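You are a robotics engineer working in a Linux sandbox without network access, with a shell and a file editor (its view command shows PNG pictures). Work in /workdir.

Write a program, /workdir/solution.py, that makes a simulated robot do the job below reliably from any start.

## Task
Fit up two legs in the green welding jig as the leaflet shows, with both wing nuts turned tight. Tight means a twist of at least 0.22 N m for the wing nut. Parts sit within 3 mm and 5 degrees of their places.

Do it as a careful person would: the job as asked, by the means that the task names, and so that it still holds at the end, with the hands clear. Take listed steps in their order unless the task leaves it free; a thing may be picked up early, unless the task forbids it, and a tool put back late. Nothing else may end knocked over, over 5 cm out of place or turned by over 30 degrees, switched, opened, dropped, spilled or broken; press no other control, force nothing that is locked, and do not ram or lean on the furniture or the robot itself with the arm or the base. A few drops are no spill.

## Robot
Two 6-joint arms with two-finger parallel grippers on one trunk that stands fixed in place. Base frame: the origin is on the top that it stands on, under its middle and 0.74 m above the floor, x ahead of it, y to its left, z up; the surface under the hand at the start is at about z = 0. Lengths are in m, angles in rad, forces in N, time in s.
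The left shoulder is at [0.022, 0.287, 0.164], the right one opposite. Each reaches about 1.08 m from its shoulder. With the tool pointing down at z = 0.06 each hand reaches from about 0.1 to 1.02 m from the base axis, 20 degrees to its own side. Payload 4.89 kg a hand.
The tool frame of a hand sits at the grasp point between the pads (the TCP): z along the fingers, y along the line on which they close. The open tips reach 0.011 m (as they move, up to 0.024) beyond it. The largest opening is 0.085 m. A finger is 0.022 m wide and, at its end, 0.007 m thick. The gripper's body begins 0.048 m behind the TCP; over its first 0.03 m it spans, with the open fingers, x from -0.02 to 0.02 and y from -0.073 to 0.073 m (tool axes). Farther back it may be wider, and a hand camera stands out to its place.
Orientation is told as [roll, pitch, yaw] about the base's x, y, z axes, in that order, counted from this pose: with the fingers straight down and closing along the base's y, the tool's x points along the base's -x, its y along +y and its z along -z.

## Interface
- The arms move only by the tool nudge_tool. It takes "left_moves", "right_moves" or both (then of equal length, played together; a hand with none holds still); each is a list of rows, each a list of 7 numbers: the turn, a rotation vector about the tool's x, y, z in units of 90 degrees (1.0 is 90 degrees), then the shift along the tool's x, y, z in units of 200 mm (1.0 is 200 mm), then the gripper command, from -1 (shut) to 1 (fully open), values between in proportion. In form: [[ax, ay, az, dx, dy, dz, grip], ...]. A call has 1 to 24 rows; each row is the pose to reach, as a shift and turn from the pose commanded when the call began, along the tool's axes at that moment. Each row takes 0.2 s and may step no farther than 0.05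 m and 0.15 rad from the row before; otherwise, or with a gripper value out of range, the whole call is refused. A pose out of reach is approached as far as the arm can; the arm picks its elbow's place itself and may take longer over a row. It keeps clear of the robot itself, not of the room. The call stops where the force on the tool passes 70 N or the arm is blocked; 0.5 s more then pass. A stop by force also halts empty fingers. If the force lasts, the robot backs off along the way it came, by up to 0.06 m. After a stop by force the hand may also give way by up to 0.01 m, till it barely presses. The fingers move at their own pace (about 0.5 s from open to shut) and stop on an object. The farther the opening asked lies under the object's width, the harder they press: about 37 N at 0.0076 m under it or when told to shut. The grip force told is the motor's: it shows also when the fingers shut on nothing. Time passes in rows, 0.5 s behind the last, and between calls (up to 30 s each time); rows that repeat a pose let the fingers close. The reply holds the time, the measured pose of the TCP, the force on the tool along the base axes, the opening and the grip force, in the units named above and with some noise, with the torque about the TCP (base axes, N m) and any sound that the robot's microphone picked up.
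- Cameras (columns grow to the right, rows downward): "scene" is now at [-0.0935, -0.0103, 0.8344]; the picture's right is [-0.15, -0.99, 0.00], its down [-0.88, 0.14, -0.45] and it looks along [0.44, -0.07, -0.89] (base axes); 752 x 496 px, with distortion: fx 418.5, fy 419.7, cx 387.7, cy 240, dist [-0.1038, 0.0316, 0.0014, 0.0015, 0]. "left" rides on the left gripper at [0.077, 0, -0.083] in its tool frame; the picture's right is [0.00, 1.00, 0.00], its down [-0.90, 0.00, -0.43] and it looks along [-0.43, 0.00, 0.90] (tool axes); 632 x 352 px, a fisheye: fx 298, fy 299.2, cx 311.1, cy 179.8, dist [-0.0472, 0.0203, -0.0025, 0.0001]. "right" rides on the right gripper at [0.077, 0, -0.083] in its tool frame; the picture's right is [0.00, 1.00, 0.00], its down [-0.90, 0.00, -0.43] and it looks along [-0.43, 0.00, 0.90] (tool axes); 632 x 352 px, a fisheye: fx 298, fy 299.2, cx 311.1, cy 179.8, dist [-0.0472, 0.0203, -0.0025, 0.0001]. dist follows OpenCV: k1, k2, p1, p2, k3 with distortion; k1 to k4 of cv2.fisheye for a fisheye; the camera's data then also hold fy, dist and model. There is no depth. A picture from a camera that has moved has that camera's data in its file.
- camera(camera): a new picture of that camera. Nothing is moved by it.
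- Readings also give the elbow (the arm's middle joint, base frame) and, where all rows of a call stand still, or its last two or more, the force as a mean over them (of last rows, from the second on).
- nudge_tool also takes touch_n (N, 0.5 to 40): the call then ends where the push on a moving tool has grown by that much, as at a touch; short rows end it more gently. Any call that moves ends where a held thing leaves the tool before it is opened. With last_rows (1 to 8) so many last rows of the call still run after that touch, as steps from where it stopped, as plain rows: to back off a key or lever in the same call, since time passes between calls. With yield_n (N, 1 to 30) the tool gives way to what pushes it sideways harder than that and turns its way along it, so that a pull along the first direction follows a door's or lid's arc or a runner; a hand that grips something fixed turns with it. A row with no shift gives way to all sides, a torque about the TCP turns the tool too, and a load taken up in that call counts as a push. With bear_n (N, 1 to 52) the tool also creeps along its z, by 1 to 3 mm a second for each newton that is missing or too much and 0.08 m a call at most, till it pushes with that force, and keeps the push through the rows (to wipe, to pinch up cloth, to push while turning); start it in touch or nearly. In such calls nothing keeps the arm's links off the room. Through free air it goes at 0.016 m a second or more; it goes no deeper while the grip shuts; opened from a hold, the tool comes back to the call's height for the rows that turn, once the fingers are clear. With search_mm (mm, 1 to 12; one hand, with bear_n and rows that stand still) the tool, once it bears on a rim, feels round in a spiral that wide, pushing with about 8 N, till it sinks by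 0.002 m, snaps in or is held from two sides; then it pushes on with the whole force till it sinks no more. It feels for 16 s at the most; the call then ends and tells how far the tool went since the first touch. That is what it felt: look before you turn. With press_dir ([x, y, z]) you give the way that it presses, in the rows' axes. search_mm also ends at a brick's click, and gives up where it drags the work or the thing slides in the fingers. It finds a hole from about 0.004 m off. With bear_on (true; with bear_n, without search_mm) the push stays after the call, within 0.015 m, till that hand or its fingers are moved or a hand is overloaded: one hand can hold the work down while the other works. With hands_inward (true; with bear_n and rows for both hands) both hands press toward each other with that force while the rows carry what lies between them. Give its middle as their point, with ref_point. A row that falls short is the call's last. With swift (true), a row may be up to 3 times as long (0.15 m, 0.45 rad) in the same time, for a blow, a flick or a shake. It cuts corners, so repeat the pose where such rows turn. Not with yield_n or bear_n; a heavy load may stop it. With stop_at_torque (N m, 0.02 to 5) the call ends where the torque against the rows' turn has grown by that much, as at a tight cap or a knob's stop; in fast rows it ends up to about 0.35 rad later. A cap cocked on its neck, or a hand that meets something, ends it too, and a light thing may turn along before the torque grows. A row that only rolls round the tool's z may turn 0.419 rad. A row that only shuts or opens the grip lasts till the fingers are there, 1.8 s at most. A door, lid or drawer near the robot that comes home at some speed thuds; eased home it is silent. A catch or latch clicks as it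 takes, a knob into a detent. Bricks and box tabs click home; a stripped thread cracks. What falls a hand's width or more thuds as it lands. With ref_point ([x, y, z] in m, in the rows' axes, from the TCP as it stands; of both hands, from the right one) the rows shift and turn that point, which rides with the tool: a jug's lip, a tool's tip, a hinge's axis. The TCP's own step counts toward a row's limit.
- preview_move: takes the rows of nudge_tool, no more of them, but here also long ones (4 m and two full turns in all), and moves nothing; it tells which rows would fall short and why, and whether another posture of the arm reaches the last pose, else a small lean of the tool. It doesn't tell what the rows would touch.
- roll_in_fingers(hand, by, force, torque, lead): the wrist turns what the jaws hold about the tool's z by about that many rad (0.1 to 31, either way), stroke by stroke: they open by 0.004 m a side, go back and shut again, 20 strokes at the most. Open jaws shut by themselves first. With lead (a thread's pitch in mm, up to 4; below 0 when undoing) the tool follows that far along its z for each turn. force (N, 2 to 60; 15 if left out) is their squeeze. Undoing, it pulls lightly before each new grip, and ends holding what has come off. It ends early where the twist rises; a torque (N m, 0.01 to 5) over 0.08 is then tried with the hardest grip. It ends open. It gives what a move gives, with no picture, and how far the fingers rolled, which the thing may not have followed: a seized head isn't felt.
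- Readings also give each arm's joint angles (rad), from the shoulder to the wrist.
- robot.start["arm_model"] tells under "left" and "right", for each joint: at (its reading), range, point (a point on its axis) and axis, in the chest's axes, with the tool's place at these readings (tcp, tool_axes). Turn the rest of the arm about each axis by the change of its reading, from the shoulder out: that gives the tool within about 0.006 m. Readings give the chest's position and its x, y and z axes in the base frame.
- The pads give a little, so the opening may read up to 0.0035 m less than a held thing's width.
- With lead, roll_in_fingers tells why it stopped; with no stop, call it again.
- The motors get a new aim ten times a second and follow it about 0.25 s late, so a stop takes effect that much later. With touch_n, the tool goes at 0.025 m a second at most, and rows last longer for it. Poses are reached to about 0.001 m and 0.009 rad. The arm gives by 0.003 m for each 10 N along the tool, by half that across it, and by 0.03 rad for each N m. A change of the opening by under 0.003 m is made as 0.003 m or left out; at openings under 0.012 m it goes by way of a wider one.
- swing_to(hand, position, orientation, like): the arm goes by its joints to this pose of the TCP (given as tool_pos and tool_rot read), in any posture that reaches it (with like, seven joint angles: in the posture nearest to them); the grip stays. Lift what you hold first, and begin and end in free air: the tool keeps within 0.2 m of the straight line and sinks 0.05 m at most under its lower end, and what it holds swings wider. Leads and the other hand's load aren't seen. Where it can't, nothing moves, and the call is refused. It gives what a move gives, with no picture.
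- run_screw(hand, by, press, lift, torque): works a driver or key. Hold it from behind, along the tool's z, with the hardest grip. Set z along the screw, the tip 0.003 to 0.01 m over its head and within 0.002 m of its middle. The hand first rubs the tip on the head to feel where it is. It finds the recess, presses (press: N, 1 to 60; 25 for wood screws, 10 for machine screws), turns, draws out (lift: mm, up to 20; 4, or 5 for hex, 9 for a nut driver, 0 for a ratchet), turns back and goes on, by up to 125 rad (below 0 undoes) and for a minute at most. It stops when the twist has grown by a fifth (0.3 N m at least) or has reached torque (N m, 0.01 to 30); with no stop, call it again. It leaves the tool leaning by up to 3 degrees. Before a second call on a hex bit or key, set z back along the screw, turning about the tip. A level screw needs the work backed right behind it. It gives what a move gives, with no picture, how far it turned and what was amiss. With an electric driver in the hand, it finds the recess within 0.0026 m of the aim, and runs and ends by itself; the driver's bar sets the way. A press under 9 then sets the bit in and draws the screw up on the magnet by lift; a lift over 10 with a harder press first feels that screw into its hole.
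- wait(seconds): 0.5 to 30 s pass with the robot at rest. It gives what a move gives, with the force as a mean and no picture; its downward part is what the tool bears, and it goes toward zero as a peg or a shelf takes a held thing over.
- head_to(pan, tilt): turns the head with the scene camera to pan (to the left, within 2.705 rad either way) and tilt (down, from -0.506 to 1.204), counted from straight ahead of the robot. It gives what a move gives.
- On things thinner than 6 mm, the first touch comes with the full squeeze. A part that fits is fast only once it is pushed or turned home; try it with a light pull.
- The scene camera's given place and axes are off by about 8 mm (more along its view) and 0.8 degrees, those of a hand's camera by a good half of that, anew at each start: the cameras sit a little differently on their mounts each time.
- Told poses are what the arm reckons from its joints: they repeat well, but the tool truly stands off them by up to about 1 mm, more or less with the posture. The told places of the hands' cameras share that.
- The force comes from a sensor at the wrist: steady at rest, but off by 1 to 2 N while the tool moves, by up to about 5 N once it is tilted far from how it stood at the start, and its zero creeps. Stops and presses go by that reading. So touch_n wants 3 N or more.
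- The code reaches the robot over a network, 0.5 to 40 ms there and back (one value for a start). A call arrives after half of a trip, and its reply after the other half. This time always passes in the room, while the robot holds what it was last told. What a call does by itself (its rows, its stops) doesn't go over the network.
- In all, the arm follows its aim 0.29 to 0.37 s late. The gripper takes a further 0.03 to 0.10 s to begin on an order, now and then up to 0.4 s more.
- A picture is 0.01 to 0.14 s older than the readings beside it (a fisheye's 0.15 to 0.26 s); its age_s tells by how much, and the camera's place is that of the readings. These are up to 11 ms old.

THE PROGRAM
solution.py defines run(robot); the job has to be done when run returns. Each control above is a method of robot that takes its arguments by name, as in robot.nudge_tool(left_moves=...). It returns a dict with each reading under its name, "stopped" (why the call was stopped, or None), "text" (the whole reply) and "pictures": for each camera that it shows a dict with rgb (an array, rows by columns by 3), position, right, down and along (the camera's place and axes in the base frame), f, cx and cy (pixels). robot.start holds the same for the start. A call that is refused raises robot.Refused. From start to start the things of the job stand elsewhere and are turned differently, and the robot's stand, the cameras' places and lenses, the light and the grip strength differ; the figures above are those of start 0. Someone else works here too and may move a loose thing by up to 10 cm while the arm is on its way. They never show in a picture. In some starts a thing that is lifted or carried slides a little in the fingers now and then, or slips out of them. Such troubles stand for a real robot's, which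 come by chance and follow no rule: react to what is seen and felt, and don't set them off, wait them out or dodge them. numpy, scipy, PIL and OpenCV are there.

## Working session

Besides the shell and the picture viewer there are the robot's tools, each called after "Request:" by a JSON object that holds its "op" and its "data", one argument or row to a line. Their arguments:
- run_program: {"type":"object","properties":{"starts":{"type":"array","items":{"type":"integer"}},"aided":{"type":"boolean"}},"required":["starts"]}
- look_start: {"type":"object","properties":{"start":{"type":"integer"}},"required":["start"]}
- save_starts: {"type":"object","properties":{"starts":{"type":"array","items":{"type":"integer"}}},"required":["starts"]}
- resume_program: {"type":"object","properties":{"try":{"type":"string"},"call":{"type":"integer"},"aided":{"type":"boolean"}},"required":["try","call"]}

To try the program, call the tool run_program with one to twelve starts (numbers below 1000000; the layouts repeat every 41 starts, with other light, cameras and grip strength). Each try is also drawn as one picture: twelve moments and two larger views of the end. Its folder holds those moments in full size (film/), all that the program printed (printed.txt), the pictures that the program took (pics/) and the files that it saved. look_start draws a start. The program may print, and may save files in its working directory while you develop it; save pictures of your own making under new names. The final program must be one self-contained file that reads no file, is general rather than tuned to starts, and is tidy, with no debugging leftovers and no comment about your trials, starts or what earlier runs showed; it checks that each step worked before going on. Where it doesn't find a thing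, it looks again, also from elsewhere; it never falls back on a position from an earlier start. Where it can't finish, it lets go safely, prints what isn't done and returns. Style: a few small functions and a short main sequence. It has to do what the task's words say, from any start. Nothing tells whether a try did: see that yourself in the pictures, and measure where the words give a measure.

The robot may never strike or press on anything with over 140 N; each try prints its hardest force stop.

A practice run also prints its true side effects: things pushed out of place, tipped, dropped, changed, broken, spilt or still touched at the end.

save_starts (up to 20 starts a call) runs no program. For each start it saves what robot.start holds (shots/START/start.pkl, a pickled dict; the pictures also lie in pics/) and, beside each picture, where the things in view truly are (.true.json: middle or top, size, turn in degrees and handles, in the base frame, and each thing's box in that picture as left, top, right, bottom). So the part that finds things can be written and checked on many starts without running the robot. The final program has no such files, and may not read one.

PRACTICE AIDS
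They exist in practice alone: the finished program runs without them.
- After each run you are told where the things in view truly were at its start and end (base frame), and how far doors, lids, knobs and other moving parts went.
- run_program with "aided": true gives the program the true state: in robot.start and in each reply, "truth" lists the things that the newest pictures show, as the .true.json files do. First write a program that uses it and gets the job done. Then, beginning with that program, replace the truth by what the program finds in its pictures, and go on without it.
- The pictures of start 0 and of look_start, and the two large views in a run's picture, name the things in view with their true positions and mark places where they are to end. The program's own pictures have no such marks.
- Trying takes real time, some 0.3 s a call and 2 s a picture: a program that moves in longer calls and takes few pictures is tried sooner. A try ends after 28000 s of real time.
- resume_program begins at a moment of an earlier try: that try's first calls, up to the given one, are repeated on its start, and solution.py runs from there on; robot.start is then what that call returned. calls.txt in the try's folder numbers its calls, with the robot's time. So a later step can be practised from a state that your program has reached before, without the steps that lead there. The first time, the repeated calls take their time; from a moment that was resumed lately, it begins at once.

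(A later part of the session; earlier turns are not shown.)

```bash
cd /workdir && cat src/a_geo.py src/b_vis.py src/c_arm.py
```

```text
"""Fit up two legs in the welding jig: plates, short bars, bridges, wing nuts, long bars."""
import contextlib
import functools
import itertools
from dataclasses import dataclass, replace

import cv2
import numpy as np
from numpy import pi
from numpy.linalg import inv, norm
from scipy.ndimage import map_coordinates
from scipy.optimize import least_squares
from scipy.spatial.distance import cdist
from scipy.spatial.transform import Rotation

MM = 0.001


class Trouble(Exception):
    """A step did not work out."""


# ---------------------------------------------------------------- poses (4 x 4 matrices)

def pose(x=0.0, y=0.0, z=0.0, rx=0.0, ry=0.0, rz=0.0):
    """A shift, and a turn given as a rotation vector."""
    T = np.eye(4)
    T[:3, :3], T[:3, 3] = Rotation.from_rotvec([rx, ry, rz]).as_matrix(), (x, y, z)
    return T


def vector(T):
    """The six numbers that pose() would make T from."""
    return np.r_[T[:3, 3], Rotation.from_matrix(T[:3, :3]).as_rotvec()]


def apply(T, points):
    return np.asarray(points) @ T[:3, :3].T + T[:3, 3]


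def heading(T):
    """Which way the frame's y axis points, as a turn about the vertical."""
    return np.arctan2(-T[0, 1], T[1, 1])


def apart(A, B):
    return norm(A[:2, 3] - B[:2, 3])


def raised(T, height):
    return pose(z=height) @ T


DOWN = pose(ry=pi)


# ---------------------------------------------------------------- pictures

GREY, GREEN, RED, WARM, ANY = range(5)
ANY_MIX = np.array([1, 0.4, 0.5], np.float32)


class View:
    """A picture with its camera. `error` is how the camera truly sits on its mount; `balls` hide what is behind."""

    def __init__(self, picture, error=np.eye(4), balls=np.zeros((0, 4))):
        self.told = pose(*picture["position"])
        axes = np.transpose([picture["right"], picture["down"], picture["along"]])
        self.told[:3, :3] = Rotation.from_matrix(axes).as_matrix()
        self.pose, self.lens = self.told @ error, picture
        r, g, b = cv2.split(cv2.GaussianBlur(picture["rgb"].astype(np.float32), (0, 0), 0.7))
        light = cv2.GaussianBlur((r + g + b) / 3, (0, 0), 20) + 20
        self.layers = np.array([(r + g + b) / 3, 2 * g - r - b, r - g, r - b]) / light
        self.clear = np.ones(r.shape, np.uint8)
        if picture["model"] == "fisheye":
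            self.clear = cv2.circle(self.clear * 0, (round(picture["cx"]), round(picture["cy"])), 305, 1, -1)
        centres = apply(inv(self.pose), balls[:, :3])
        for spot, size in zip(self.pixels(centres), picture["f"] * balls[:, 3] / norm(centres, axis=1)):
            cv2.circle(self.clear, (round(spot[0]), round(spot[1])), round(size) + 3, 0, -1)
        self.clear[:3] = self.clear[-3:] = self.clear[:, :3] = self.clear[:, -3:] = 0

    def pixels(self, points):
        """Columns and rows of points that are given in the camera's frame."""
        x, y, z = np.moveaxis(points, -1, 0)
        k = self.lens["dist"]
        if self.lens["model"] == "fisheye":
            r = np.hypot(x, y) + 1e-9
            angle = np.minimum(np.arctan2(r, z), 1.4)
            scale = angle * np.polyval([*k[3::-1], 1], angle ** 2) / r
            u, v = x * scale, y * scale
        else:
            x, y = x / z, y / z
            r2 = x * x + y * y
            scale = np.polyval([k[4], k[1], k[0], 1], r2)
            u = x * scale + 2 * k[2] * x * y + k[3] * (r2 + 2 * x * x)
            v = y * scale + 2 * k[3] * x * y + k[2] * (r2 + 2 * y * y)
        return np.stack([u * self.lens["f"] + self.lens["cx"], v * self.lens["fy"] + self.lens["cy"]], -1)

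    def shows(self, pixels):
        column, row = np.moveaxis(np.clip(pixels, 0, np.array(self.clear.shape[::-1]) - 1).astype(int), -1, 0)
        return self.clear[row, column] > 0

    def colours(self, points):
        """The layers at those of the points that are in sight."""
        spots = self.pixels(apply(inv(self.pose), points))
        column, row = spots[self.shows(spots)].round().astype(int).T
        return self.layers[:, row, column]

    def slopes(self, layer, xs, ys, height):
        """The edges of a layer as seen from above, for things at this height, and how well each spot is seen."""
        x, y = np.meshgrid(xs, ys, indexing="ij")
        points = apply(inv(self.pose), np.stack([x, y, np.full_like(x, height)], -1))
        pixels = self.pixels(points).astype(np.float32)
        flats = [cv2.remap(image, pixels, None, cv2.INTER_LINEAR)
                 for image in (self.layers[:3] * ANY_MIX[:, None, None] if layer == ANY else self.layers[[layer]])]
        slope = np.array([cv2.Sobel(flat, -1, 0, 1) + 1j * cv2.Sobel(flat, -1, 1, 0) for flat in flats]) / 8
        slope = (slope ** 2).sum(0) if layer == ANY else slope[0]
        steep = (self.pose[2, 3] - height) / norm(points, axis=-1)
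        return (slope / (abs(slope) + (0.001 if layer == ANY else 0.03)),
                cv2.erode(self.shows(pixels).astype(np.uint8), None) * steep ** 6)


def outline(corners, layer, facing=0, spacing=3.0, sign=1, closed=True):
    """Edge points along a flat polygon (mm), as rows: point, way along, way out, layer, sign, facing.

    The layer is higher inside the polygon (lower with sign -1); with ANY, all changes of colour count.
    With facing -1 a point counts only from a camera on the inner side of its edge.
    """
    corners, rows = np.array(corners, float), []
    normal = np.cross(corners, np.roll(corners, -1, 0)).sum(0)
    for a, b in list(zip(corners, np.roll(corners, -1, 0)))[:None if closed else -1]:
        along, count = (b - a) / norm(b - a), max(1, round(norm(b - a) / spacing) - 1)
        out = np.cross(along, normal / norm(normal))
        rows += [[*(a + (b - a) * (k + 1) / (count + 1)) * MM, *along, *out, layer, sign, facing] for k in range(count)]
    return np.array(rows)


def rectangle(x0, x1, y0, y1, z):
    return [(x0, y0, z), (x1, y0, z), (x1, y1, z), (x0, y1, z)]


def circle(radius, z, count):
    return [(radius * np.cos(a), radius * np.sin(a), z) for a in np.arange(count) * 2 * pi / count]


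def moved(T, edges):
    return np.c_[apply(T, edges[:, :3]), edges[:, 3:6] @ T[:3, :3].T, edges[:, 6:9] @ T[:3, :3].T, edges[:, 9:]]


def nearby_edges(view, edges, reach):
    """For model edges in the camera's frame: where the picture's edges lie, their normals and strengths."""
    points = edges[:, :3]
    at = view.pixels(points)
    along = view.pixels(points + edges[:, 3:6] * 1e-4) - at
    along /= norm(along, axis=1, keepdims=True) + 1e-12
    out = along[:, ::-1] * (1, -1)
    out *= np.sign(((view.pixels(points + edges[:, 6:9] * 1e-4) - at) * out).sum(1))[:, None]
    steps = np.arange(-reach - 1, reach + 1.1, 0.25)
    spots = at[:, None, None] + along[:, None, None] * [[[-1]], [[0]], [[1]]] + out[:, None, None] * steps[:, None]
    profiles = np.array([map_coordinates(layer, [spots[..., 1], spots[..., 0]], order=1).mean(1)
                         for layer in view.layers])
    drops = profiles[..., :-6] - profiles[..., 6:]
    drops = np.array([*drops * edges[:, 10:11], norm(drops[:3] * ANY_MIX[:, None, None], axis=0)])
    drop = drops[edges[:, 9].astype(int), np.arange(len(edges))]
    best = (drop * (1 - 0.5 * (steps[3:-3] / (reach + 1)) ** 2)).argmax(1)
    strength = drop[np.arange(len(edges)), best] * (best > 0) * (best < drop.shape[1] - 1)
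    counts = view.shows(at) & (edges[:, 11] * (points * edges[:, 6:9]).sum(1) <= 0)
    return counts, at + out * steps[best + 3, None], out, np.clip(strength / 0.08 - 0.3, 0, 1) * counts


def fit_edges(views, edges, place, spread, reaches=(6, 3, 2)):
    """Find the numbers n, each within about `spread` of 0, for which place(n, view) lays a model
    on the pictures' edges. Returns them with the share of the model that the pictures bear out."""
    def misses(n, found):
        return [((view.pixels(apply(place(n * spread, view), edges[:, :3])) - at) * out).sum(1) * weight
                for view, (_, at, out, weight) in zip(views, found)]

    def cost(n, found):
        miss = np.concatenate(misses(n, found))
        return np.r_[miss / (1 + (miss / (0.2 * reach)) ** 2) ** 0.4, n]

    n = np.zeros(len(spread))
    for reach in reaches:
        found = [nearby_edges(view, moved(place(n * spread, view), edges), reach) for view in views]
        n = least_squares(cost, n, args=(found,), max_nfev=12).x
    good = sum((f[3] * (abs(miss) < f[3])).sum() for f, miss in zip(found, misses(n, found)))
    return n * spread, good / max(sum(f[0].sum() for f in found), len(edges) / 3)


def refine(views, edges, T, spread, reaches=(6, 3, 2)):
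    """Adjust the pose T of a model to the pictures, by about `spread` along and about its own axes."""
    n, support = fit_edges(views, edges, lambda n, v: inv(v.pose) @ T @ pose(*n), np.array(spread), reaches)
    return T @ pose(*n), support


class Overhead:
    """What several pictures show of an area (x0, x1, y0, y1), as seen from above."""

    def __init__(self, views, area, cell):
        self.views, self.area, self.cell, self.known = views, area, cell, {}

    def slopes(self, layer, height, margin):
        """The slopes that the pictures agree on, over the area and `margin` cells round it."""
        if (layer, height, margin) not in self.known:
            xs, ys = (np.arange(a - margin * self.cell, b + margin * self.cell, self.cell)
                      for a, b in (self.area[:2], self.area[2:]))
            seen = [view.slopes(layer, xs, ys, height) for view in self.views]
            mean = sum(slope * weight for slope, weight in seen) / (sum(weight for _, weight in seen) + 0.005)
            self.known[layer, height, margin] = np.array([mean.real, mean.imag], np.float32)
        return self.known[layer, height, margin]

    def detect(self, edges, turns):
        """The best matches of a model that is shifted and turned over the area: [(score, pose)]."""
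        margin = int(np.hypot(edges[:, 0], edges[:, 1]).max() / self.cell) // 20 * 20 + 21
        slopes = [self.slopes(int(edge[9]), round(edge[2], 3), margin) for edge in edges]
        rows, columns = np.array(slopes[0].shape[1:]) - 2 * margin
        best, angles = np.zeros((2, rows, columns), np.float32)
        for turn in turns:
            turned, score = moved(pose(rz=turn), edges), np.zeros_like(best)
            out = np.exp(1j * np.arctan2(turned[:, 7], turned[:, 6]))
            weights = np.where(edges[:, 9] == ANY, out ** 2, -out * edges[:, 10]) / len(edges)
            corners = margin + np.round(turned[:, :2] / self.cell).astype(int)
            for (i, j), slope, weight in zip(corners, slopes, weights):
                cv2.scaleAdd(slope[0, i:i + rows, j:j + columns], weight.real, score, score)
                cv2.scaleAdd(slope[1, i:i + rows, j:j + columns], weight.imag, score, score)
            angles[score > best], best = turn, np.maximum(score, best)
        peaks = np.argwhere((best == cv2.dilate(best, np.ones((11, 11)))) & (best > 0.2))
        return [(best[i, j], pose(self.area[0] + i * self.cell, self.area[2] + j * self.cell, rz=angles[i, j]))
                for i, j in sorted(peaks, key=lambda peak: -best[tuple(peak)])[:6]]


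# ---------------------------------------------------------------- the arms

JOINT_LOW = np.array([-2.96, -1.65, 0.05, -1.15, 0.3, -3.06])
JOINT_HIGH = np.array([2.96, 1.95, 2.8, 4.76, 2.85, 3.06])
MAX_GAP = 0.0853
EMPTY = np.zeros((0, 4))


def finger_reach(gap):
    """How far the finger tips stand beyond the TCP at this opening."""
    return np.sqrt(0.0575 ** 2 - (gap / 2 - 0.00565) ** 2) - 0.033


def rod(a, b, radius, count):
    """Balls (x, y, z, radius) in a row from a to b."""
    return np.c_[np.linspace(a, b, count), np.full(count, radius)]


def placed(T, balls):
    return np.hstack([apply(T, balls[:, :3]), balls[:, 3:]])


@functools.cache
def hand_balls(gap):
    """The gripper with its camera, in the tool frame."""
    tip, balls = finger_reach(gap), []
    for side in (1, -1):
        for out, back, wide, radius in ((3.5, 3.5, 7.5, 3.5), (6.5, 13, 5, 6.5), (6.5, 26, 5, 6.5),
                                        (8, 46, 11, 8), (22, 50, 8, 9)):
            y, z = side * (gap / 2 + out * MM), tip - back * MM
            balls.append(rod((-wide * MM, y, z), (wide * MM, y, z), radius * MM, 3))
        balls.append(rod((0, side * (gap / 2 + 0.026), tip - 0.062), (0, side * 0.053, -0.07), 0.018, 2))
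    balls += [rod((0, -0.02, -0.07), (0, 0.02, -0.07), 0.025, 2), rod((0, 0, -0.115), (0, 0, -0.2), 0.042, 3),
              rod((-0.042, 0, -0.098), (0.08, 0, -0.096), 0.025, 4)]
    return np.vstack(balls)


@functools.cache
def link_balls():
    """An arm's links. Each ball's middle is a mix of six vectors that posture() works out."""
    base, up, across, elbow, knuckle, wrist = np.eye(6)
    return np.vstack([rod(base - 0.14 * up, base + 0.06 * up, (0.084, 0.092, 0.092, 0.092), 4),
                      rod(base - 0.07 * across, base - 0.145 * across, 0.083, 3),
                      rod(base - 0.138 * across, elbow - 0.138 * across, 0.058, 8), rod(elbow, knuckle, 0.052, 8),
                      rod(knuckle - 0.134 * across, wrist, 0.05, 2)])


def posture(side, T):
    """Joint angles and link balls of an arm (side 1 is left, -1 right) with its tool at T."""
    base, up, mirror = np.array([0.06, 0.42, 0.164]), np.array([0, 0, 1.0]), np.array([1, side, 1])
    x, y, z, tcp = T[:3].T * mirror
    wrist = tcp - 0.242 * z
    dx, dy, _ = wrist - base
    turn = np.arctan2(dy, dx) + np.arcsin(min(1, 0.134 / np.hypot(dx, dy)))
    ahead, across = np.array([np.cos(turn), np.sin(turn), 0]), np.array([-np.sin(turn), np.cos(turn), 0])
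    nod = np.arctan2(-z @ ahead, -z @ up)
    neck = np.cos(nod) * ahead - np.sin(nod) * up
    knuckle = wrist - 0.1 * neck + 0.134 * across
    out, high = (knuckle - base) @ ahead, (knuckle - base) @ up
    bend = np.arccos(min(1, max(-1, (out ** 2 + high ** 2 - 0.425 ** 2 - 0.392 ** 2) / (2 * 0.425 * 0.392))))
    lean = np.arctan2(out, high) - np.arctan2(0.392 * np.sin(bend), 0.425 + 0.392 * np.cos(bend))
    joints = [-turn, lean, bend, lean + bend - nod, np.arccos(-z @ across), np.arctan2(-side * y @ neck, -x @ neck)]
    elbow = base + 0.425 * (np.sin(lean) * ahead + np.cos(lean) * up)
    middles = link_balls()[:, :6] @ [base, up, across, elbow, knuckle, wrist] * mirror
    return np.array(joints), np.hstack([middles, link_balls()[:, 6:]])


class Arm:
    """One arm: its readings, and straight moves of its tool."""

    def __init__(self, robot, name):
        self.robot, self.name, self.side = robot, name, 1 if name == "left" else -1
        self.opening, self.lens_error, self.jig, self.load = MAX_GAP, np.eye(4), None, EMPTY
        self.park, self.away = pose(0.42, 0.47 * self.side, 0.37) @ DOWN, True
        self.fixtures, self.blocked = None, []
        self.read(robot.start)
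        self.aim = self.tool

    def read(self, reply):
        self.tool = pose(*reply[self.name + "_tool_pos"])
        self.tool[:3, :3] = Rotation.from_euler("xyz", reply[self.name + "_tool_rot"]).as_matrix() @ DOWN[:3, :3]
        self.gap, self.force = reply[self.name + "_finger_gap"], np.array(reply[self.name + "_force"])
        self.torque, self.stopped = np.array(reply[self.name + "_wrist_torque"]), reply["stopped"]

    def nudge(self, steps, **options):
        """Play shifts and turns that count from the present aim."""
        grip = float(np.clip(2 * self.opening / MAX_GAP - 1, -1, 1))
        rows = [[*(step[3:] / (pi / 2)), *(step[:3] / 0.2), grip] for step in np.array(steps, float)]
        try:
            self.read(self.robot.nudge_tool(**{self.name + "_moves": rows}, **options))
        except self.robot.Refused as refusal:
            raise Trouble(f"a move was refused ({refusal})") from None
        self.aim = self.tool if self.stopped or "bear_n" in options else self.aim @ pose(*steps[-1])

    def follow(self, poses, **options):
        """Go through closely spaced poses; True if the last was reached."""
        while poses:
            steps = [vector(inv(self.aim) @ T) for T in poses[:24]]
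            count = next((k for k, step in enumerate(steps) if norm(step[3:]) > 2.6), len(steps))
            self.nudge(steps[:count], **options)
            miss, poses = vector(inv(poses[count - 1]) @ self.tool), poses[count:]
            if self.stopped or norm(miss[:3]) > 4 * MM or norm(miss[3:]) > 0.04:
                self.aim = self.tool
                return False
            self.aim = self.aim @ pose(*miss * (0.3 if norm(miss[:3]) < 1.2 * MM else 0.8))
        return True

    def move(self, goal, step=0.03, spin=0.12, **options):
        return self.follow(between(self.aim, goal, step, spin), **options)

    def failures(self, T):
        """How often the way to this pose, or on down from it, was blocked."""
        steps = [vector(inv(T) @ other) for other in self.blocked]
        return sum(norm(step[:3]) < 0.015 and norm(step[3:]) < 0.1 for step in steps)

    def stay(self, rows, **options):
        self.nudge(np.zeros((rows, 6)), **options)

    def grip(self, opening):
        self.opening = opening
        self.stay(2)

    def rest(self, seconds=0.5):
        self.read(self.robot.wait(seconds=seconds))

    def look(self):
        self.rest()
        fingers = hand_balls(self.gap)
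        return View(self.robot.camera(camera=self.name)["pictures"][self.name], self.lens_error,
                    placed(self.tool, fingers[fingers[:, 2] > -0.075]))


def between(A, B, step=0.03, spin=0.12):
    """Poses along the straight line from A to B, without A."""
    way = vector(inv(A) @ B)
    count = int(max(norm(way[:3]) / step, norm(way[3:]) / spin)) + 1
    return [A @ pose(*way * k / count) for k in range(1, count + 1)]


def swing(side, A, B):
    """Poses from A to B that take the wrist round the arm's base and keep the last joint within its range."""
    def polar(T):
        x, y, _ = T[:3, 3] - 0.242 * T[:3, 2] - (0.06, 0.42 * side, 0)
        angle = np.arctan2(y, x)
        return np.array([np.hypot(x, y), angle, T[2, 3], posture(side, T)[0][5], *(pose(rz=-angle) @ T)[:3, 2]])

    a, b, poses = polar(A), polar(B), []
    count = int(max(norm(vector(inv(A) @ B)[:3]) / 0.036, (abs(b - a)[[1, 3]].sum() + norm((b - a)[4:])) / 0.13)) + 1
    for radius, angle, z, roll, *way in np.linspace(a, b, count + 1)[1:-1]:
        lean = Rotation.align_vectors([way], [(0, 0, -1)])[0].as_rotvec()
        T = pose(0.06, 0.42 * side, rz=angle) @ pose(radius, 0, 0, *lean) @ DOWN @ pose(z=0.242)
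        T[2, 3] = z
        poses.append(T @ pose(rz=side * (posture(side, T)[0][5] - roll)))
    return [*poses, B]
```

```bash
cd /workdir && cat src/d_model.py src/e_cell.py
```

```text
# ---------------------------------------------------------------- the jig and its parts (figures in mm)

def box(x0, x1, y0, y1, z0, z1, turn=np.eye(4)):
    """A box as the pose of its middle and its half sizes."""
    low, high = np.array([x0, y0, z0]) * MM, np.array([x1, y1, z1]) * MM
    return turn @ pose(*(low + high) / 2), (high - low) / 2


def block(length, width, height):
    return box(-length / 2, length / 2, -width / 2, width / 2, 0, height)


def face(length, width, z, layer, spacing):
    return outline(rectangle(-length / 2, length / 2, -width / 2, width / 2, z), layer, spacing=spacing)


def spot(x=0, y=0, z=0, degrees=0):
    return pose(x * MM, y * MM, z * MM, rz=np.radians(degrees))


def jig_edges():
    edges = [outline(rectangle(-77.3, 77.3, -154.8, 154.8, 12), GREEN, -1, 8)]
    for s in (1, -1):
        edges += [outline(rectangle(-13.5, 24.5, 58 * s, 96 * s, 24), RED, -1, 4),
                  outline(rectangle(-46, -25.2, 31.8 * s, 48.4 * s, 24), RED, 0, 5),
                  outline(rectangle(34.4, 51.1, 107.6 * s, 128.4 * s, 24), RED, 0, 5)]
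    return np.vstack(edges)


def jig_boxes():
    boxes = [block(155, 310, 12)]
    for s in (1, -1):
        boxes += [box(x0, x1, *sorted((y0 * s, y1 * s)), 0, top) for x0, x1, y0, y1, top in (
            (33, 58, 24, 50, 54), (-52, -25, 25, 55, 32), (28, 58, 107, 135, 32), (-14, 25, 58, 96, 24),
            (-29, -15, 97, 111, 30), (1, 10, 72, 82, 57), (22, 52, 30, 61, 29))]
    return boxes


def wing_edges():
    wing = [(8, 3), (16, 6), (20, 15), (18.6, 21.5), (15.5, 23.3), (12.5, 22), (7.5, 12)]
    return np.vstack([outline([(-1.6, s * r, h) for r, h in wing], GREY, 0, 2, closed=False) for s in (1, -1)])


def nut_end_edges(z, root, tip):
    """The hub's end at height z, and the rims of the wings from root to tip (radius, height)."""
    hub = outline(circle(8.2, z, 20), GREY)
    wing = [(-1.9, *root), (1.9, *root), (1.9, *tip), (-1.9, *tip)]
    return np.vstack([hub[abs(hub[:, 0]) > 2.5 * MM], outline(circle(4.5, z, 10), GREY, sign=-1),
                      *(outline(np.multiply(wing, (1, s, 1)), GREY, spacing=2) for s in (1, -1))])


def bridge_side_edges():
    half = [(60, 20), (60, 12), (28.5, 12), (28.5, 7), (24, 0), (16, 0), (16, 12)]
    return outline([(s * x, 11, z) for s in (1, -1) for x, z in half[::s]], RED, spacing=4)


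def bridge_feet_edges():
    foot, end = [(16, 11), (24, 11), (35, 0), (24, -11), (16, -11)], [(32, 11), (60, 11), (60, -11), (32, -11)]
    return np.vstack([*(outline([(s * x, y, 0) for x, y in foot], ANY) for s in (1, -1)),
                      *(outline([(s * x, y, 12) for x, y in end], RED, spacing=5, closed=False) for s in (1, -1)),
                      outline(circle(4.5, 12, 8), RED, sign=-1)])


@dataclass(eq=False)
class Rest:
    """A way of lying: the pose over a spot on the table, the edges that then show, the equal turns in a full one,
    how unsure a sighting is along and about the thing's own axes, and the lean from which it then falls upright."""
    pose: np.ndarray
    edges: np.ndarray
    turns: int
    play: tuple = (0.002, 0.002, 0.0001, 0.001, 0.001, 0.15)
    lean: np.ndarray = None

    def perched(self, T=np.eye(4)):
        """The same side up, but raised and tipped by T, on a ground of any colour."""
        edges = self.edges.copy()
        edges[edges[:, 9] == GREY, 9] = ANY
        return Rest(T @ self.pose, edges, self.turns, (0.002, 0.002, 0.002, 0.05, 0.05, 0.05))


@dataclass(eq=False)
class Grip:
    """The point to pinch with y along the closing line, the width there, and how far the tips go beyond it;
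    whether it serves in the jig, and how steep the closing line may end."""
    frame: np.ndarray
    width: float
    bite: float
    places: bool = True
    slope: float = 0.3


@dataclass(eq=False)
class Kind:
    """A thing's frame is at the middle of its underside as it stands in the jig. That is its first rest.
    The `askew` rests need something to lean on, or luck."""
    name: str
    count: int
    boxes: list
    rests: list
    grips: tuple = ()
    askew: tuple = ()


@dataclass(eq=False)
class Thing:
    kind: Kind
    rest: Rest
    pose: np.ndarray
    lost: bool = False
    tight: bool = False

    @property
    def top(self):
        return apply(self.pose, self.rest.edges[:, :3].mean(0))

    @property
    def perched(self):
        return self.rest not in self.kind.rests

    @property
    def side(self):
        """The rest on the table that has the same side up."""
        return max(self.kind.rests, key=lambda rest: rest.pose[2, :3] @ self.pose[2, :3])


UPRIGHT, FLAT = np.eye(4), spot(-60, z=8) @ pose(ry=pi / 2)
JIG = Kind("jig", 1, jig_boxes(), [Rest(UPRIGHT, jig_edges(), 1)])
BENCH = Kind("wall and table edges, as seen from the jig", 1,
             [box(435, 600, -1500, 1500, 0, 1500), box(-600, -420, -900, 900, 0, 10),
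              box(-420, 435, 630, 900, 0, 10), box(-420, 435, -900, -630, 0, 10)], [])
LEAFLET = Kind("leaflet", 1, [box(0, 60, -212, 212, 0, 300, pose(ry=0.47)), box(110, 200, -212, 212, 0, 220)],
               [Rest(UPRIGHT, outline([(50, 210, 98), (0, 210, 0), (0, -210, 0), (50, -210, 98)], GREY, 0, 16,
                                      closed=False), 1)])
STAND = Kind("plate stand", 1, [block(150, 60, 8), block(110, 20, 23)], [])
BLOCK = Kind("post block", 1, [block(120, 56, 28)], [Rest(UPRIGHT, face(120, 56, 28, WARM, 6), 2)])
PLATE = Kind("fixing plate", 2, [block(56, 56, 3)],
             [Rest(spot(z=z), face(56, 56, 3, GREY, 5), 4) for z in (0, 18)],
             tuple(Grip(spot(z=1.5, degrees=turn), 56 * MM, bite * MM, bite == 8) for bite in (8, 2) for turn in (0, 90)))
SHORT_BAR = Kind("short bar", 4, [block(77, 16, 16)], [Rest(UPRIGHT, face(77, 16, 16, GREY, 4), 2)],
                 (*(Grip(spot(x, z=8), 16 * MM, 3.5 * MM, x == 0) for x in (0, 22, -22)),
                  Grip(spot(z=8, degrees=90), 77 * MM, 5 * MM, False)),
                 (Rest(UPRIGHT, face(77, 21.5, 9, GREY, 4), 2),))
BRIDGE = Kind("clamp bridge", 2, [box(-60, 60, -11, 11, 12, 20), block(72, 22, 12)],
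              [Rest(UPRIGHT, face(120, 22, 20, RED, 5), 2),
               Rest(spot(y=10, z=11) @ pose(rx=pi / 2), bridge_side_edges(), 1,
                    (0.002, 0.0001, 0.002, 0.001, 0.06, 0.001), spot(y=-11) @ pose(rx=0.54) @ spot(y=11)),
               Rest(spot(z=20) @ pose(rx=pi), bridge_feet_edges(), 2,
                    lean=spot(60) @ pose(ry=1.26) @ spot(-60, z=-12))],
              (*(Grip(spot(x, z=16.5), 22 * MM, 4.5 * MM, x == 0) for x in (0, 22, -22, 42, -42)),
               *(Grip(spot(x, 9, 16) @ pose(rx=pi / 2), 8 * MM, 2.5 * MM, False, 0.9) for x in (0, 45, -45))))
NUT = Kind("wing nut", 2, [block(17, 17, 12), box(-3, 3, -20, 20, 3, 23.5)],
           [Rest(UPRIGHT, nut_end_edges(11, (12, 22), (19, 22)), 2),
            Rest(spot(-12, z=8.4) @ pose(ry=pi / 2), wing_edges(), 1, (0.0001, 0.002, 0.002, 0.08, 0.005, 0.2))],
           (Grip(spot(z=7, degrees=90), 16.8 * MM, 4 * MM), Grip(spot(4, z=15), 40 * MM, 3.2 * MM, False),
            Grip(spot(-6.9, z=5.6) @ pose(rx=pi / 2), 11.2 * MM, 1.6 * MM, False, 0.25)),
           (Rest(spot(z=21) @ pose(rx=pi), nut_end_edges(0, (10, 4), (18, 11)), 2),))
LONG_BAR = Kind("long bar", 2, [block(16, 16, 120)],
                [Rest(UPRIGHT, face(15, 15, 120, ANY, 2), 4),
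                 Rest(FLAT, moved(inv(FLAT), face(120, 16, 16, GREY, 4)), 2,
                      (0.0001, 0.002, 0.002, 0.03, 0.001, 0.001)),
                 Rest(spot(z=5), face(15, 15, 120, ANY, 2), 4)],
                (*(Grip(spot(z=97, degrees=turn), 16 * MM, 11 * MM) for turn in (0, 90)),
                 *(Grip(spot(z=z), 16 * MM, 4 * MM, False) for z in (60, 14))),
                (Rest(FLAT, moved(inv(FLAT), face(120, 21.5, 9, GREY, 4)), 2),))

STEPS = [*((PLATE, spot(5.5, 77 * s, 24)) for s in (1, -1)),
         *((SHORT_BAR, place) for s in (1, -1) for place in (spot(-6.7, 40 * s, 24), spot(42.5, 89.2 * s, 24, 90))),
         *((BRIDGE, spot(5.5, 77 * s, 27.7, 45 * s)) for s in (1, -1)),
         *((NUT, spot(5.5, 77 * s, 47.7)) for s in (1, -1)),
         *((LONG_BAR, spot(42.5, 40 * s, 24)) for s in (1, -1))]


# ---------------------------------------------------------------- what is where, and ways through it

MAST = np.vstack([rod((0, 0, 0.02), (0.04, 0, 0.07), 0.058, 2), rod((0, 0, 0.1), (-0.15, 0, 0.75), 0.035, 14)])
OVERVIEWS = [(0.42, 0.3, 0.33, 0), (0.36, 0.3, 0.3, -2.2), (0.3, 0.05, 0.3, -1.57), (0.3, 0, 0.3, 0),
             (0.36, 0.2, 0.3, 1.57), (0.33, 0.15, 0.3, 2.2)]
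JIG_VIEWS = [(0, 0.03, 0.18, 1.57), (0, 0, 0.12, 0), (0, -0.03, 0.18, -1.57)]
TABLE, MIDDLE = (0, 0.62, -0.68, 0.68), (0.15, 0.5, -0.3, 0.3)


def ball_gap(a, b):
    return (cdist(a[:, :3], b[:, :3]) - a[:, 3:] - b[:, 3]).min()


class Room:
    """The things on the table as obstacles."""

    def __init__(self, things):
        boxes = [(inv(thing.pose @ T), half) for thing in things for T, half in thing.kind.boxes]
        self.frames = np.reshape([frame for frame, _ in boxes], (-1, 4, 4))
        self.halves = np.reshape([half for _, half in boxes], (-1, 3))

    def gap(self, balls):
        local = balls[:, :3] @ self.frames[:, :3, :3].transpose(0, 2, 1) + self.frames[:, None, :3, 3]
        return (norm(np.maximum(abs(local) - self.halves[:, None], 0), axis=2) - balls[:, 3]).min(initial=1)


def clearance(arm, T, gap, room, load=EMPTY, margin=0.0, slack=0.1):
    """The room to spare round an arm with its tool at T, beyond the least that it needs; below 0 it doesn't fit."""
    joints, links = posture(arm.side, T)
    if (joints < JOINT_LOW + slack).any() or (joints > JOINT_HIGH - slack).any():
        return -1
    hand = hand_balls(round(gap, 3))
    hand = placed(T, np.vstack([hand + np.outer(np.clip(-hand[:, 2] * 0.06, 0.0015, 0.006), (0, 0, 0, 1)), load]))
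    moving = np.vstack([hand, links[7:] + (0, 0, 0, 0.012)])
    bulky = moving[moving[:, 3] > 0.015]
    padded = np.maximum(np.vstack([hand, links[-2:]]), (-np.inf, -np.inf, -np.inf, 0.015))
    from_robot = min(ball_gap(moving, arm.fixtures), ball_gap(padded, links[:15]))
    return min(room.gap(moving) - margin, (bulky[:, 2] - bulky[:, 3]).min(), 0.4 * from_robot)


class Cell:
    """The robot and what it knows of the table."""

    def __init__(self, robot):
        self.robot, self.things, self.fitted = robot, [], []
        self.held, self.doubt, self.dice = None, 0.0, np.random.default_rng(0)
        self.arms = [Arm(robot, "left"), Arm(robot, "right")]
        for arm, other in itertools.permutations(self.arms):
            arm.fixtures = np.vstack([MAST, posture(other.side, other.park)[1], placed(other.park, hand_balls(0))])

    def room(self, but=None):
        return Room([thing for thing in self.things + self.fitted if thing is not but and not thing.lost])

    def clashes(self, thing):
        """Whether a thing is thought to be where another one is."""
        middle = np.r_[(thing.pose @ thing.kind.boxes[0][0])[:3, 3], MM]
        return Room(self.fitted).gap(middle[None]) < 0 or any(
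            other.kind is thing.kind and other is not thing and not other.lost and norm(thing.top - other.top) < 0.013
            for other in self.things + self.fitted)

    def route(self, arm, A, B, load=EMPTY, but=None):
        """Up, over and down from A to B, no higher than is needed; None if there is no clear way."""
        def clear(poses, margin):
            return all(clearance(arm, T, arm.opening, room, load, margin, 0) > 0 for T in poses)

        def climb(T, height):
            ways = ((0, 0, 1), T[:3, 2] / T[2, 2], (0.6, 0, 1), (2, 0, 1))
            tops = (pose(*np.multiply(way, max(height - T[2, 3], 0))) @ T for way in ways)
            return next((top for top in tops if clear([top], 0.018) and clear(between(T, top), 0)), None)

        room, (low, high) = self.room(but), sorted((A[2, 3], B[2, 3]))
        for height in np.r_[np.arange(high, 0.45, 0.03), np.arange(high - 0.04, low - 0.04, -0.04)]:
            up, down = climb(A, height), climb(B, height)
            if up is not None and down is not None and clear(over := swing(arm.side, up, down), 0.018):
                return [up, *over, B]
        return None

    def detour(self, arm, goal, but):
        """A route from where the arm is; if there is no direct one, then by a stop over the middle of the table."""
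        way = self.route(arm, arm.aim, goal, arm.load, but)
        for x, y, z, turn in [] if way else self.dice.uniform((0.25, -0.3, 0.12, -2), (0.5, 0.3, 0.35, 2), (20, 4)):
            stop = pose(x, y, z, rz=turn) @ DOWN
            first = self.route(arm, arm.aim, stop, arm.load, but)
            if second := first and self.route(arm, stop, goal, arm.load, but):
                return first + second
        return way

    def travel(self, arm, goal, but=None):
        for other in self.arms:
            if other is not arm and other.away and goal is not arm.park:
                self.travel(other, other.park)
        arm.away, way = True, self.detour(arm, goal, but)
        if not way and arm.move(raised(arm.aim, 0.05), step=0.01, touch_n=15):
            way = self.detour(arm, goal, but)
        if not way or not arm.follow([T for A, B in zip([arm.aim, *way], way) for T in between(A, B, 0.045, 0.145)]):
            arm.blocked.append(goal)
            raise Trouble(arm.stopped or f"the {arm.name} arm did not get through")
        arm.away = goal is not arm.park

    def view_from(self, arm, goal):
        self.travel(arm, goal)
        return arm.look()

    def overviews(self, arm):
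        arm.opening, views = 0, []
        for x, y, z, turn in OVERVIEWS:
            dx, dy = self.dice.uniform(-1, 1, 2) * min(self.doubt, 0.08)
            with contextlib.suppress(Trouble):
                views.append(self.view_from(arm, pose(x + dx, y * arm.side + dy, z, rz=turn * arm.side) @ DOWN))
        return views

    def calibrate(self, arm, views):
        """Find where the jig is by this arm's reckoning, and how its camera sits."""
        edges, turns = JIG.rests[0].edges, np.arange(-0.7, 0.71, 0.05)
        found = [match for view in views for match in Overhead([view], MIDDLE, 4 * MM).detect(edges[::2], turns)]
        if not found:
            raise Trouble("the jig was not found")
        jig = max(found, key=lambda match: match[0])[1]
        views += [self.view_from(arm, jig @ pose(x, y * arm.side, z, rz=turn * arm.side) @ DOWN)
                  for x, y, z, turn in JIG_VIEWS]
        n, support = fit_edges(views, edges, lambda n, v: inv(v.told @ pose(*n[:6])) @ jig @ pose(n[6], n[7], rz=n[8]),
                               np.array([0.006] * 3 + [0.015] * 3 + [0.01, 0.01, 0.03]), (16, 8, 4, 2, 2))
        dbg('CAL', arm.name, max(m[0] for m in found), support, n * 1000)
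        if support < 0.7:
            raise Trouble("the jig was not seen clearly")
        arm.lens_error, arm.jig = pose(*n[:6]), jig @ pose(n[6], n[7], rz=n[8])
        for view in views:
            view.pose = view.told @ arm.lens_error

    def survey(self, least=0.7):
        """Look over the whole table with both hands and note where the things are that are not accounted for."""
        views = []
        for arm in self.arms:
            mine = self.overviews(arm)
            if arm.jig is None:
                self.calibrate(arm, mine)
            views += mine
        self.things = [thing for thing in self.things if thing.kind not in (JIG, BENCH, LEAFLET, BLOCK)]
        self.things += [Thing(kind, None, self.arms[0].jig) for kind in (JIG, BENCH)]
        for kind in (LEAFLET, BLOCK, PLATE, LONG_BAR, BRIDGE, SHORT_BAR, NUT):
            self.note(views, kind, kind.rests, TABLE, 0.55 if kind is BLOCK else least)
        plates = [thing.pose[:2, 3] for thing in self.things if thing.rest is PLATE.rests[1]]
        if len(plates) == 2 and not any(thing.kind is STAND for thing in self.things):
            x, y = plates[1] - plates[0]
            self.things.append(Thing(STAND, None, pose(*sum(plates) / 2, rz=np.arctan2(y, x))))

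    def note(self, views, kind, rests, area, least, cell=2 * MM):
        """Add the missing things of a kind that the pictures show well enough in one of these rests."""
        missing = kind.count - sum(thing.kind is kind and not thing.lost for thing in self.things + self.fitted)
        found = find(views, kind, rests, area, cell) if missing else []
        for merit, thing in sorted(found, key=lambda item: -item[0] - self.doubt / 3 * self.dice.random()):
            x, y, _ = apply(inv(self.arms[0].jig), thing.top)
            under_jig = not thing.perched and abs(x) < 0.075 and abs(y) < 0.15
            dbg('FOUND', kind.name, thing.rest in kind.rests and kind.rests.index(thing.rest), round(merit, 2), thing.top, not self.clashes(thing) and not under_jig)
            if missing and merit > least and not under_jig and not self.clashes(thing):
                self.things.append(thing)
                missing -= 1
        if not missing:
            self.things = [thing for thing in self.things if not (thing.kind is kind and thing.lost)]


def off_colour(views, thing):
    """The share of a part that looks red or green where it should be steel, or not red on a bridge."""
    middle, half = thing.kind.boxes[0]
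    inside = apply(thing.pose @ middle, np.random.default_rng(0).uniform(-1, 1, (200, 3)) * (half - 1.5 * MM))
    grey, green, red, _ = np.hstack([view.colours(inside) for view in views])
    wrong = (green > 0.45 * grey) | ((red > 0.6 * grey) != (thing.kind is BRIDGE))
    return wrong.sum() / (len(wrong) + 1) if thing.kind.grips else 0


def find(views, kind, rests, area, cell):
    """What looks like a thing of this kind: [(merit, thing)]."""
    overhead, tried, found = Overhead(views, area, cell), [], []
    step = min(0.1, 0.0055 / kind.boxes[0][1].max())
    matches = [(score, rest, T) for rest in rests
               for score, T in overhead.detect(moved(rest.pose, rest.edges), np.arange(0, 2 * pi / rest.turns, step))]
    for score, rest, T in sorted(matches, key=lambda match: -match[0]):
        if len(tried) < 30 and sum(apart(T, other) < 0.015 for other in tried) < 3:
            tried.append(T)
            T, support = refine(views, rest.edges, T @ rest.pose, rest.play)
            thing = Thing(kind, rest, T)
            found.append(((score + support) / 2 - max(off_colour(views, thing) - 0.15, 0) * 0.7, thing))
    return found
```

```bash
cd /workdir && cat src/f_plan.py
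```

```text
# ---------------------------------------------------------------- choosing a grasp

LEANS = [pose(rx=sideways) @ pose(ry=np.radians(tilt)) @ DOWN @ pose(rz=flip)
         for sideways, tilts in ((0, (0, 15, -15, 30, -30, 35, -35, 45, -45, 55, -55)),
                                 (0.29, (0, 30, -30)), (-0.29, (0, 30, -30))) for tilt in tilts for flip in (0, pi)]
ELBOW_ROOM = 0.012


@dataclass(eq=False)
class Move:
    """An arm takes a thing, with the tool at `hold` in the thing's frame, and lets it go at `goal`.
    The `result` is how it then lies on the table; there is none for a move into the jig."""
    cost: float
    arm: Arm
    thing: Thing
    grip: Grip
    lean: np.ndarray
    hold: np.ndarray
    goal: np.ndarray
    result: Thing = None


def opening(grip):
    return min(grip.width + ELBOW_ROOM, MAX_GAP)


def hover(T):
    return raised(T, 0.03) @ pose(z=-0.04)


def outer_balls(kind, hold):
    """Small balls all over a held thing, in the tool frame."""
    return np.vstack([placed(inv(hold) @ T, np.array(list(itertools.product(
        *(np.linspace(-h, h, int(h / 0.012) + 2) for h in half), [2 * MM])))) for T, half in kind.boxes])


def grasp(thing, grip, lean, goal):
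    """The hold that bites deepest and keeps the finger tips off the table at both ends of a move; and its bite."""
    frame = thing.pose @ grip.frame
    slope = 0 if thing.kind is NUT else np.arcsin(frame[2, 1])
    tips = inv(thing.pose) @ pose(*frame[:3, 3], rz=heading(frame)) @ pose(rx=slope) @ lean
    shifts = np.outer(np.arange(0, 10.1, 0.5), (MM, -MM)).ravel()
    bites = np.full(len(shifts), grip.bite)
    for x, y, z, height in ((T @ tips)[2] for T in (thing.pose, goal)):
        corner = 0.011 * abs(x) + (grip.width / 2 + 0.007) * abs(y)
        bites = np.minimum(bites, (height - min(1.2 * MM, height / 7) + shifts * x - corner) / -z if z < -0.1 else -1)
    best = (np.minimum(bites, 0.011 - abs(shifts)) - abs(shifts) / 20).argmax()
    return tips @ pose(shifts[best], 0, bites[best] - finger_reach(grip.width)), bites[best]


def strain(arm, T, gap, room):
    """What it costs to have the tool there: it grows with lean, reach and tightness; infinite if it doesn't fit."""
    spare, failed = clearance(arm, T, gap, room), arm.failures(hover(T))
    if spare < 0 or failed > 1 or T[2, 2] > -0.505 or clearance(arm, hover(T), gap, room) < 0:
        return np.inf
    return 1 + T[2, 2] + 0.7 * apart(T, pose(0.06, 0.42 * arm.side)) ** 3 + 1.5 * np.exp(-spare / 0.004) + failed


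def pinches(cell, thing, room, leans):
    """Each (arm, grip, lean) that has room at the thing and a way out with it."""
    for arm, grip, lean in itertools.product(cell.arms, thing.kind.grips, leans):
        if abs((thing.pose @ grip.frame)[2, 1]) < 0.5:
            hold, bite = grasp(thing, grip, lean, thing.pose)
            T = thing.pose @ hold
            if (bite > 0.8 * MM and strain(arm, T, opening(grip), room) < np.inf
                    and cell.route(arm, hover(T), arm.park, outer_balls(thing.kind, hold), thing)):
                yield arm, grip, lean


def moves(cell, thing, goals, in_jig):
    """All ways of taking the thing to one of the goals, the easiest first."""
    around, found = cell.room(thing), []
    there = Room([other for other in cell.things if other is not thing and other.kind is not JIG]) if in_jig else around
    for arm, grip, lean in pinches(cell, thing, around, LEANS[:2] if in_jig else LEANS):
        for extra, goal in goals if grip.places or not in_jig else []:
            hold, bite = grasp(thing, grip, lean, goal)
            start, end = thing.pose @ hold, goal @ hold
            if bite < 0.8 * MM or abs(end[2, 1]) > grip.slope or end[2, 2] > (-0.995 if in_jig else -0.505):
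                continue
            cost = extra + strain(arm, start, opening(grip), around) + strain(arm, end, opening(grip), there)
            if cost < np.inf and not (in_jig and thing.kind is NUT and not can_turn(arm, end, there)):
                cost += 0.1 * thing.kind.grips.index(grip) + np.exp(-bite / MM) + 4 * abs(lean[2, 1])
                found.append(Move(cost, arm, thing, grip, lean, hold, goal))
    return sorted(found, key=lambda move: move.cost + cell.doubt * cell.dice.random())


def can_turn(arm, T, room):
    """Whether the tool has room for a half turn clockwise from T."""
    return all(clearance(arm, T @ pose(rz=turn), 0.055, room) > 0.005 for turn in np.linspace(0, pi, 19))


def free_spots(cell, thing, stance):
    """Goals (extra cost, pose) on bare table for a thing that is to rest in this stance."""
    room, spots = cell.room(thing), []
    need = max(half.max() for _, half in thing.kind.boxes) + 0.02
    for x, y in itertools.product(np.arange(0.12, 0.58, 0.02), np.arange(-0.48, 0.49, 0.02)):
        ball = np.array([[x, y, 0.01, need]])
        spare = min(room.gap(ball), *(ball_gap(ball, arm.fixtures) - 0.08 for arm in cell.arms))
        if spare > 0:
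            spots.append((0.3 * apart(pose(x, y), thing.pose) + 0.5 * np.exp(-spare / 0.03), pose(x, y)))
    chosen = []
    for cost, T in sorted(spots, key=lambda item: item[0]):
        if len(chosen) < 8 and all(apart(T, other) > 0.1 for _, other in chosen):
            chosen.append((cost, T))
    return [(cost, T @ pose(rz=turn) @ stance) for cost, T in chosen for turn in np.arange(8) * pi / 4]


def ways(cell, thing, place, stops):
    """Moves that start the thing on its way into the jig, with a stop on the table for each (rest, lean)."""
    if not stops:
        turns = 12 if thing.kind is NUT else thing.kind.rests[0].turns
        yield from moves(cell, thing, [(0, place @ pose(rz=2 * pi * k / turns)) for k in range(turns)], True)
        return
    start, tried, (rest, lean) = thing.pose, [], stops[0]
    for move in moves(cell, thing, free_spots(cell, thing, rest.pose @ lean), False):
        above = hover(move.goal @ move.hold)
        if not any(move.goal is goal for goal in tried) and cell.route(move.arm, above, move.arm.park):
            tried.append(move.goal)
            result = Thing(thing.kind, rest, move.goal @ inv(lean))
            thing.pose = result.pose
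            onward = next(ways(cell, thing, place, stops[1:]), None)
            thing.pose = start
            if onward:
                yield replace(move, cost=move.cost + onward.cost, result=result)


def next_move(cell, things, place):
    """The easiest next move for one of the things, or None. One that lies badly is first put elsewhere as it is."""
    found, upright = [], things[0].kind.rests[0]
    for skip in (1, 0):
        for thing in things:
            side = thing.side
            stops = [(side, UPRIGHT), (upright, UPRIGHT if side.lean is None else side.lean)][:1 + (side is not upright)]
            if not (skip and thing.perched):
                found += itertools.islice(ways(cell, thing, place, stops[skip:]), 4)
        if any(move.cost < (1 if move.thing.side is upright else 1.6) for move in found):
            break
    return min(found, key=lambda move: move.cost + cell.doubt * cell.dice.random(), default=None)


def clearing_move(cell, things, place):
    """If it is other loose parts that hem the things in, a move that puts one of those further off; else None."""
    def distance(T):
        return min(apart(T, thing.pose) for thing in things)

    known = cell.things
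    near = [other for other in known if other.kind.grips and other not in things and distance(other.pose) < 0.2]
    cell.things = [other for other in known if other not in near]
    helps = near and next_move(cell, things, place)
    cell.things = known
    for other in sorted(near, key=lambda other: distance(other.pose)) if helps else []:
        goals = [(cost, T) for cost, T in free_spots(cell, other, other.side.pose) if distance(T) > 0.22]
        for move in moves(cell, other, goals, False):
            return replace(move, result=Thing(other.kind, other.side, move.goal))
    return None


def plan_push(cell, thing):
    """An arm, and poses in which its shut fingers push the thing to a roomier spot."""
    def worth(shifts):
        there = replace(thing, pose=shifts[-1] @ thing.pose)
        choice = len(list(itertools.islice(pinches(cell, there, others, LEANS), 16)))
        rubs = sum(others.gap(placed(shift, balls)) < 0 for shift in shifts)
        return choice and 2 + choice ** 0.5 - rubs / 2 - len(shifts) / 20 + 4 * cell.doubt * cell.dice.random()

    room, others, middle = cell.room(), cell.room(thing), (thing.pose @ thing.kind.boxes[0][0])[:3, 3]
    balls, height = outer_balls(thing.kind, inv(raised(thing.pose, 4 * MM))), max(middle[2] - 5 * MM, 1.5 * MM)
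    paths = [between(UPRIGHT, pose(length * np.cos(angle), length * np.sin(angle)), 0.01)
             for length in (0.045, 0.08, 0.12) for angle in np.arange(16) * pi / 8 if thing.top[2] < 0.1]
    for merit, shifts in sorted(((worth(shifts), shifts) for shifts in paths), key=lambda item: -item[0]):
        way = shifts[0][:3, 3] / norm(shifts[0][:3, 3])
        x, y, _ = middle + way * (((balls[:, :3] - middle) @ way).min() - 0.018)
        for tilt, arm, turn in itertools.product((0, 0.45, -0.45, 0.8, -0.8, 1), cell.arms, np.arange(16) * pi / 8):
            T = pose(x, y, height + 0.01 * abs(tilt), rz=turn) @ pose(ry=tilt) @ DOWN @ pose(z=-finger_reach(0))
            poses = [T, *(shift @ T for shift in shifts)]
            if (merit > 0 and T[:3, 2] @ way > -0.15 and strain(arm, T, 0, room) < np.inf
                    and all(clearance(arm, S, 0, others) > 0 for S in poses)
                    and all(cell.route(arm, hover(S), arm.park) for S in (T, poses[-1]))):
                return arm, poses
    raise Trouble("no way to take it was found")
```

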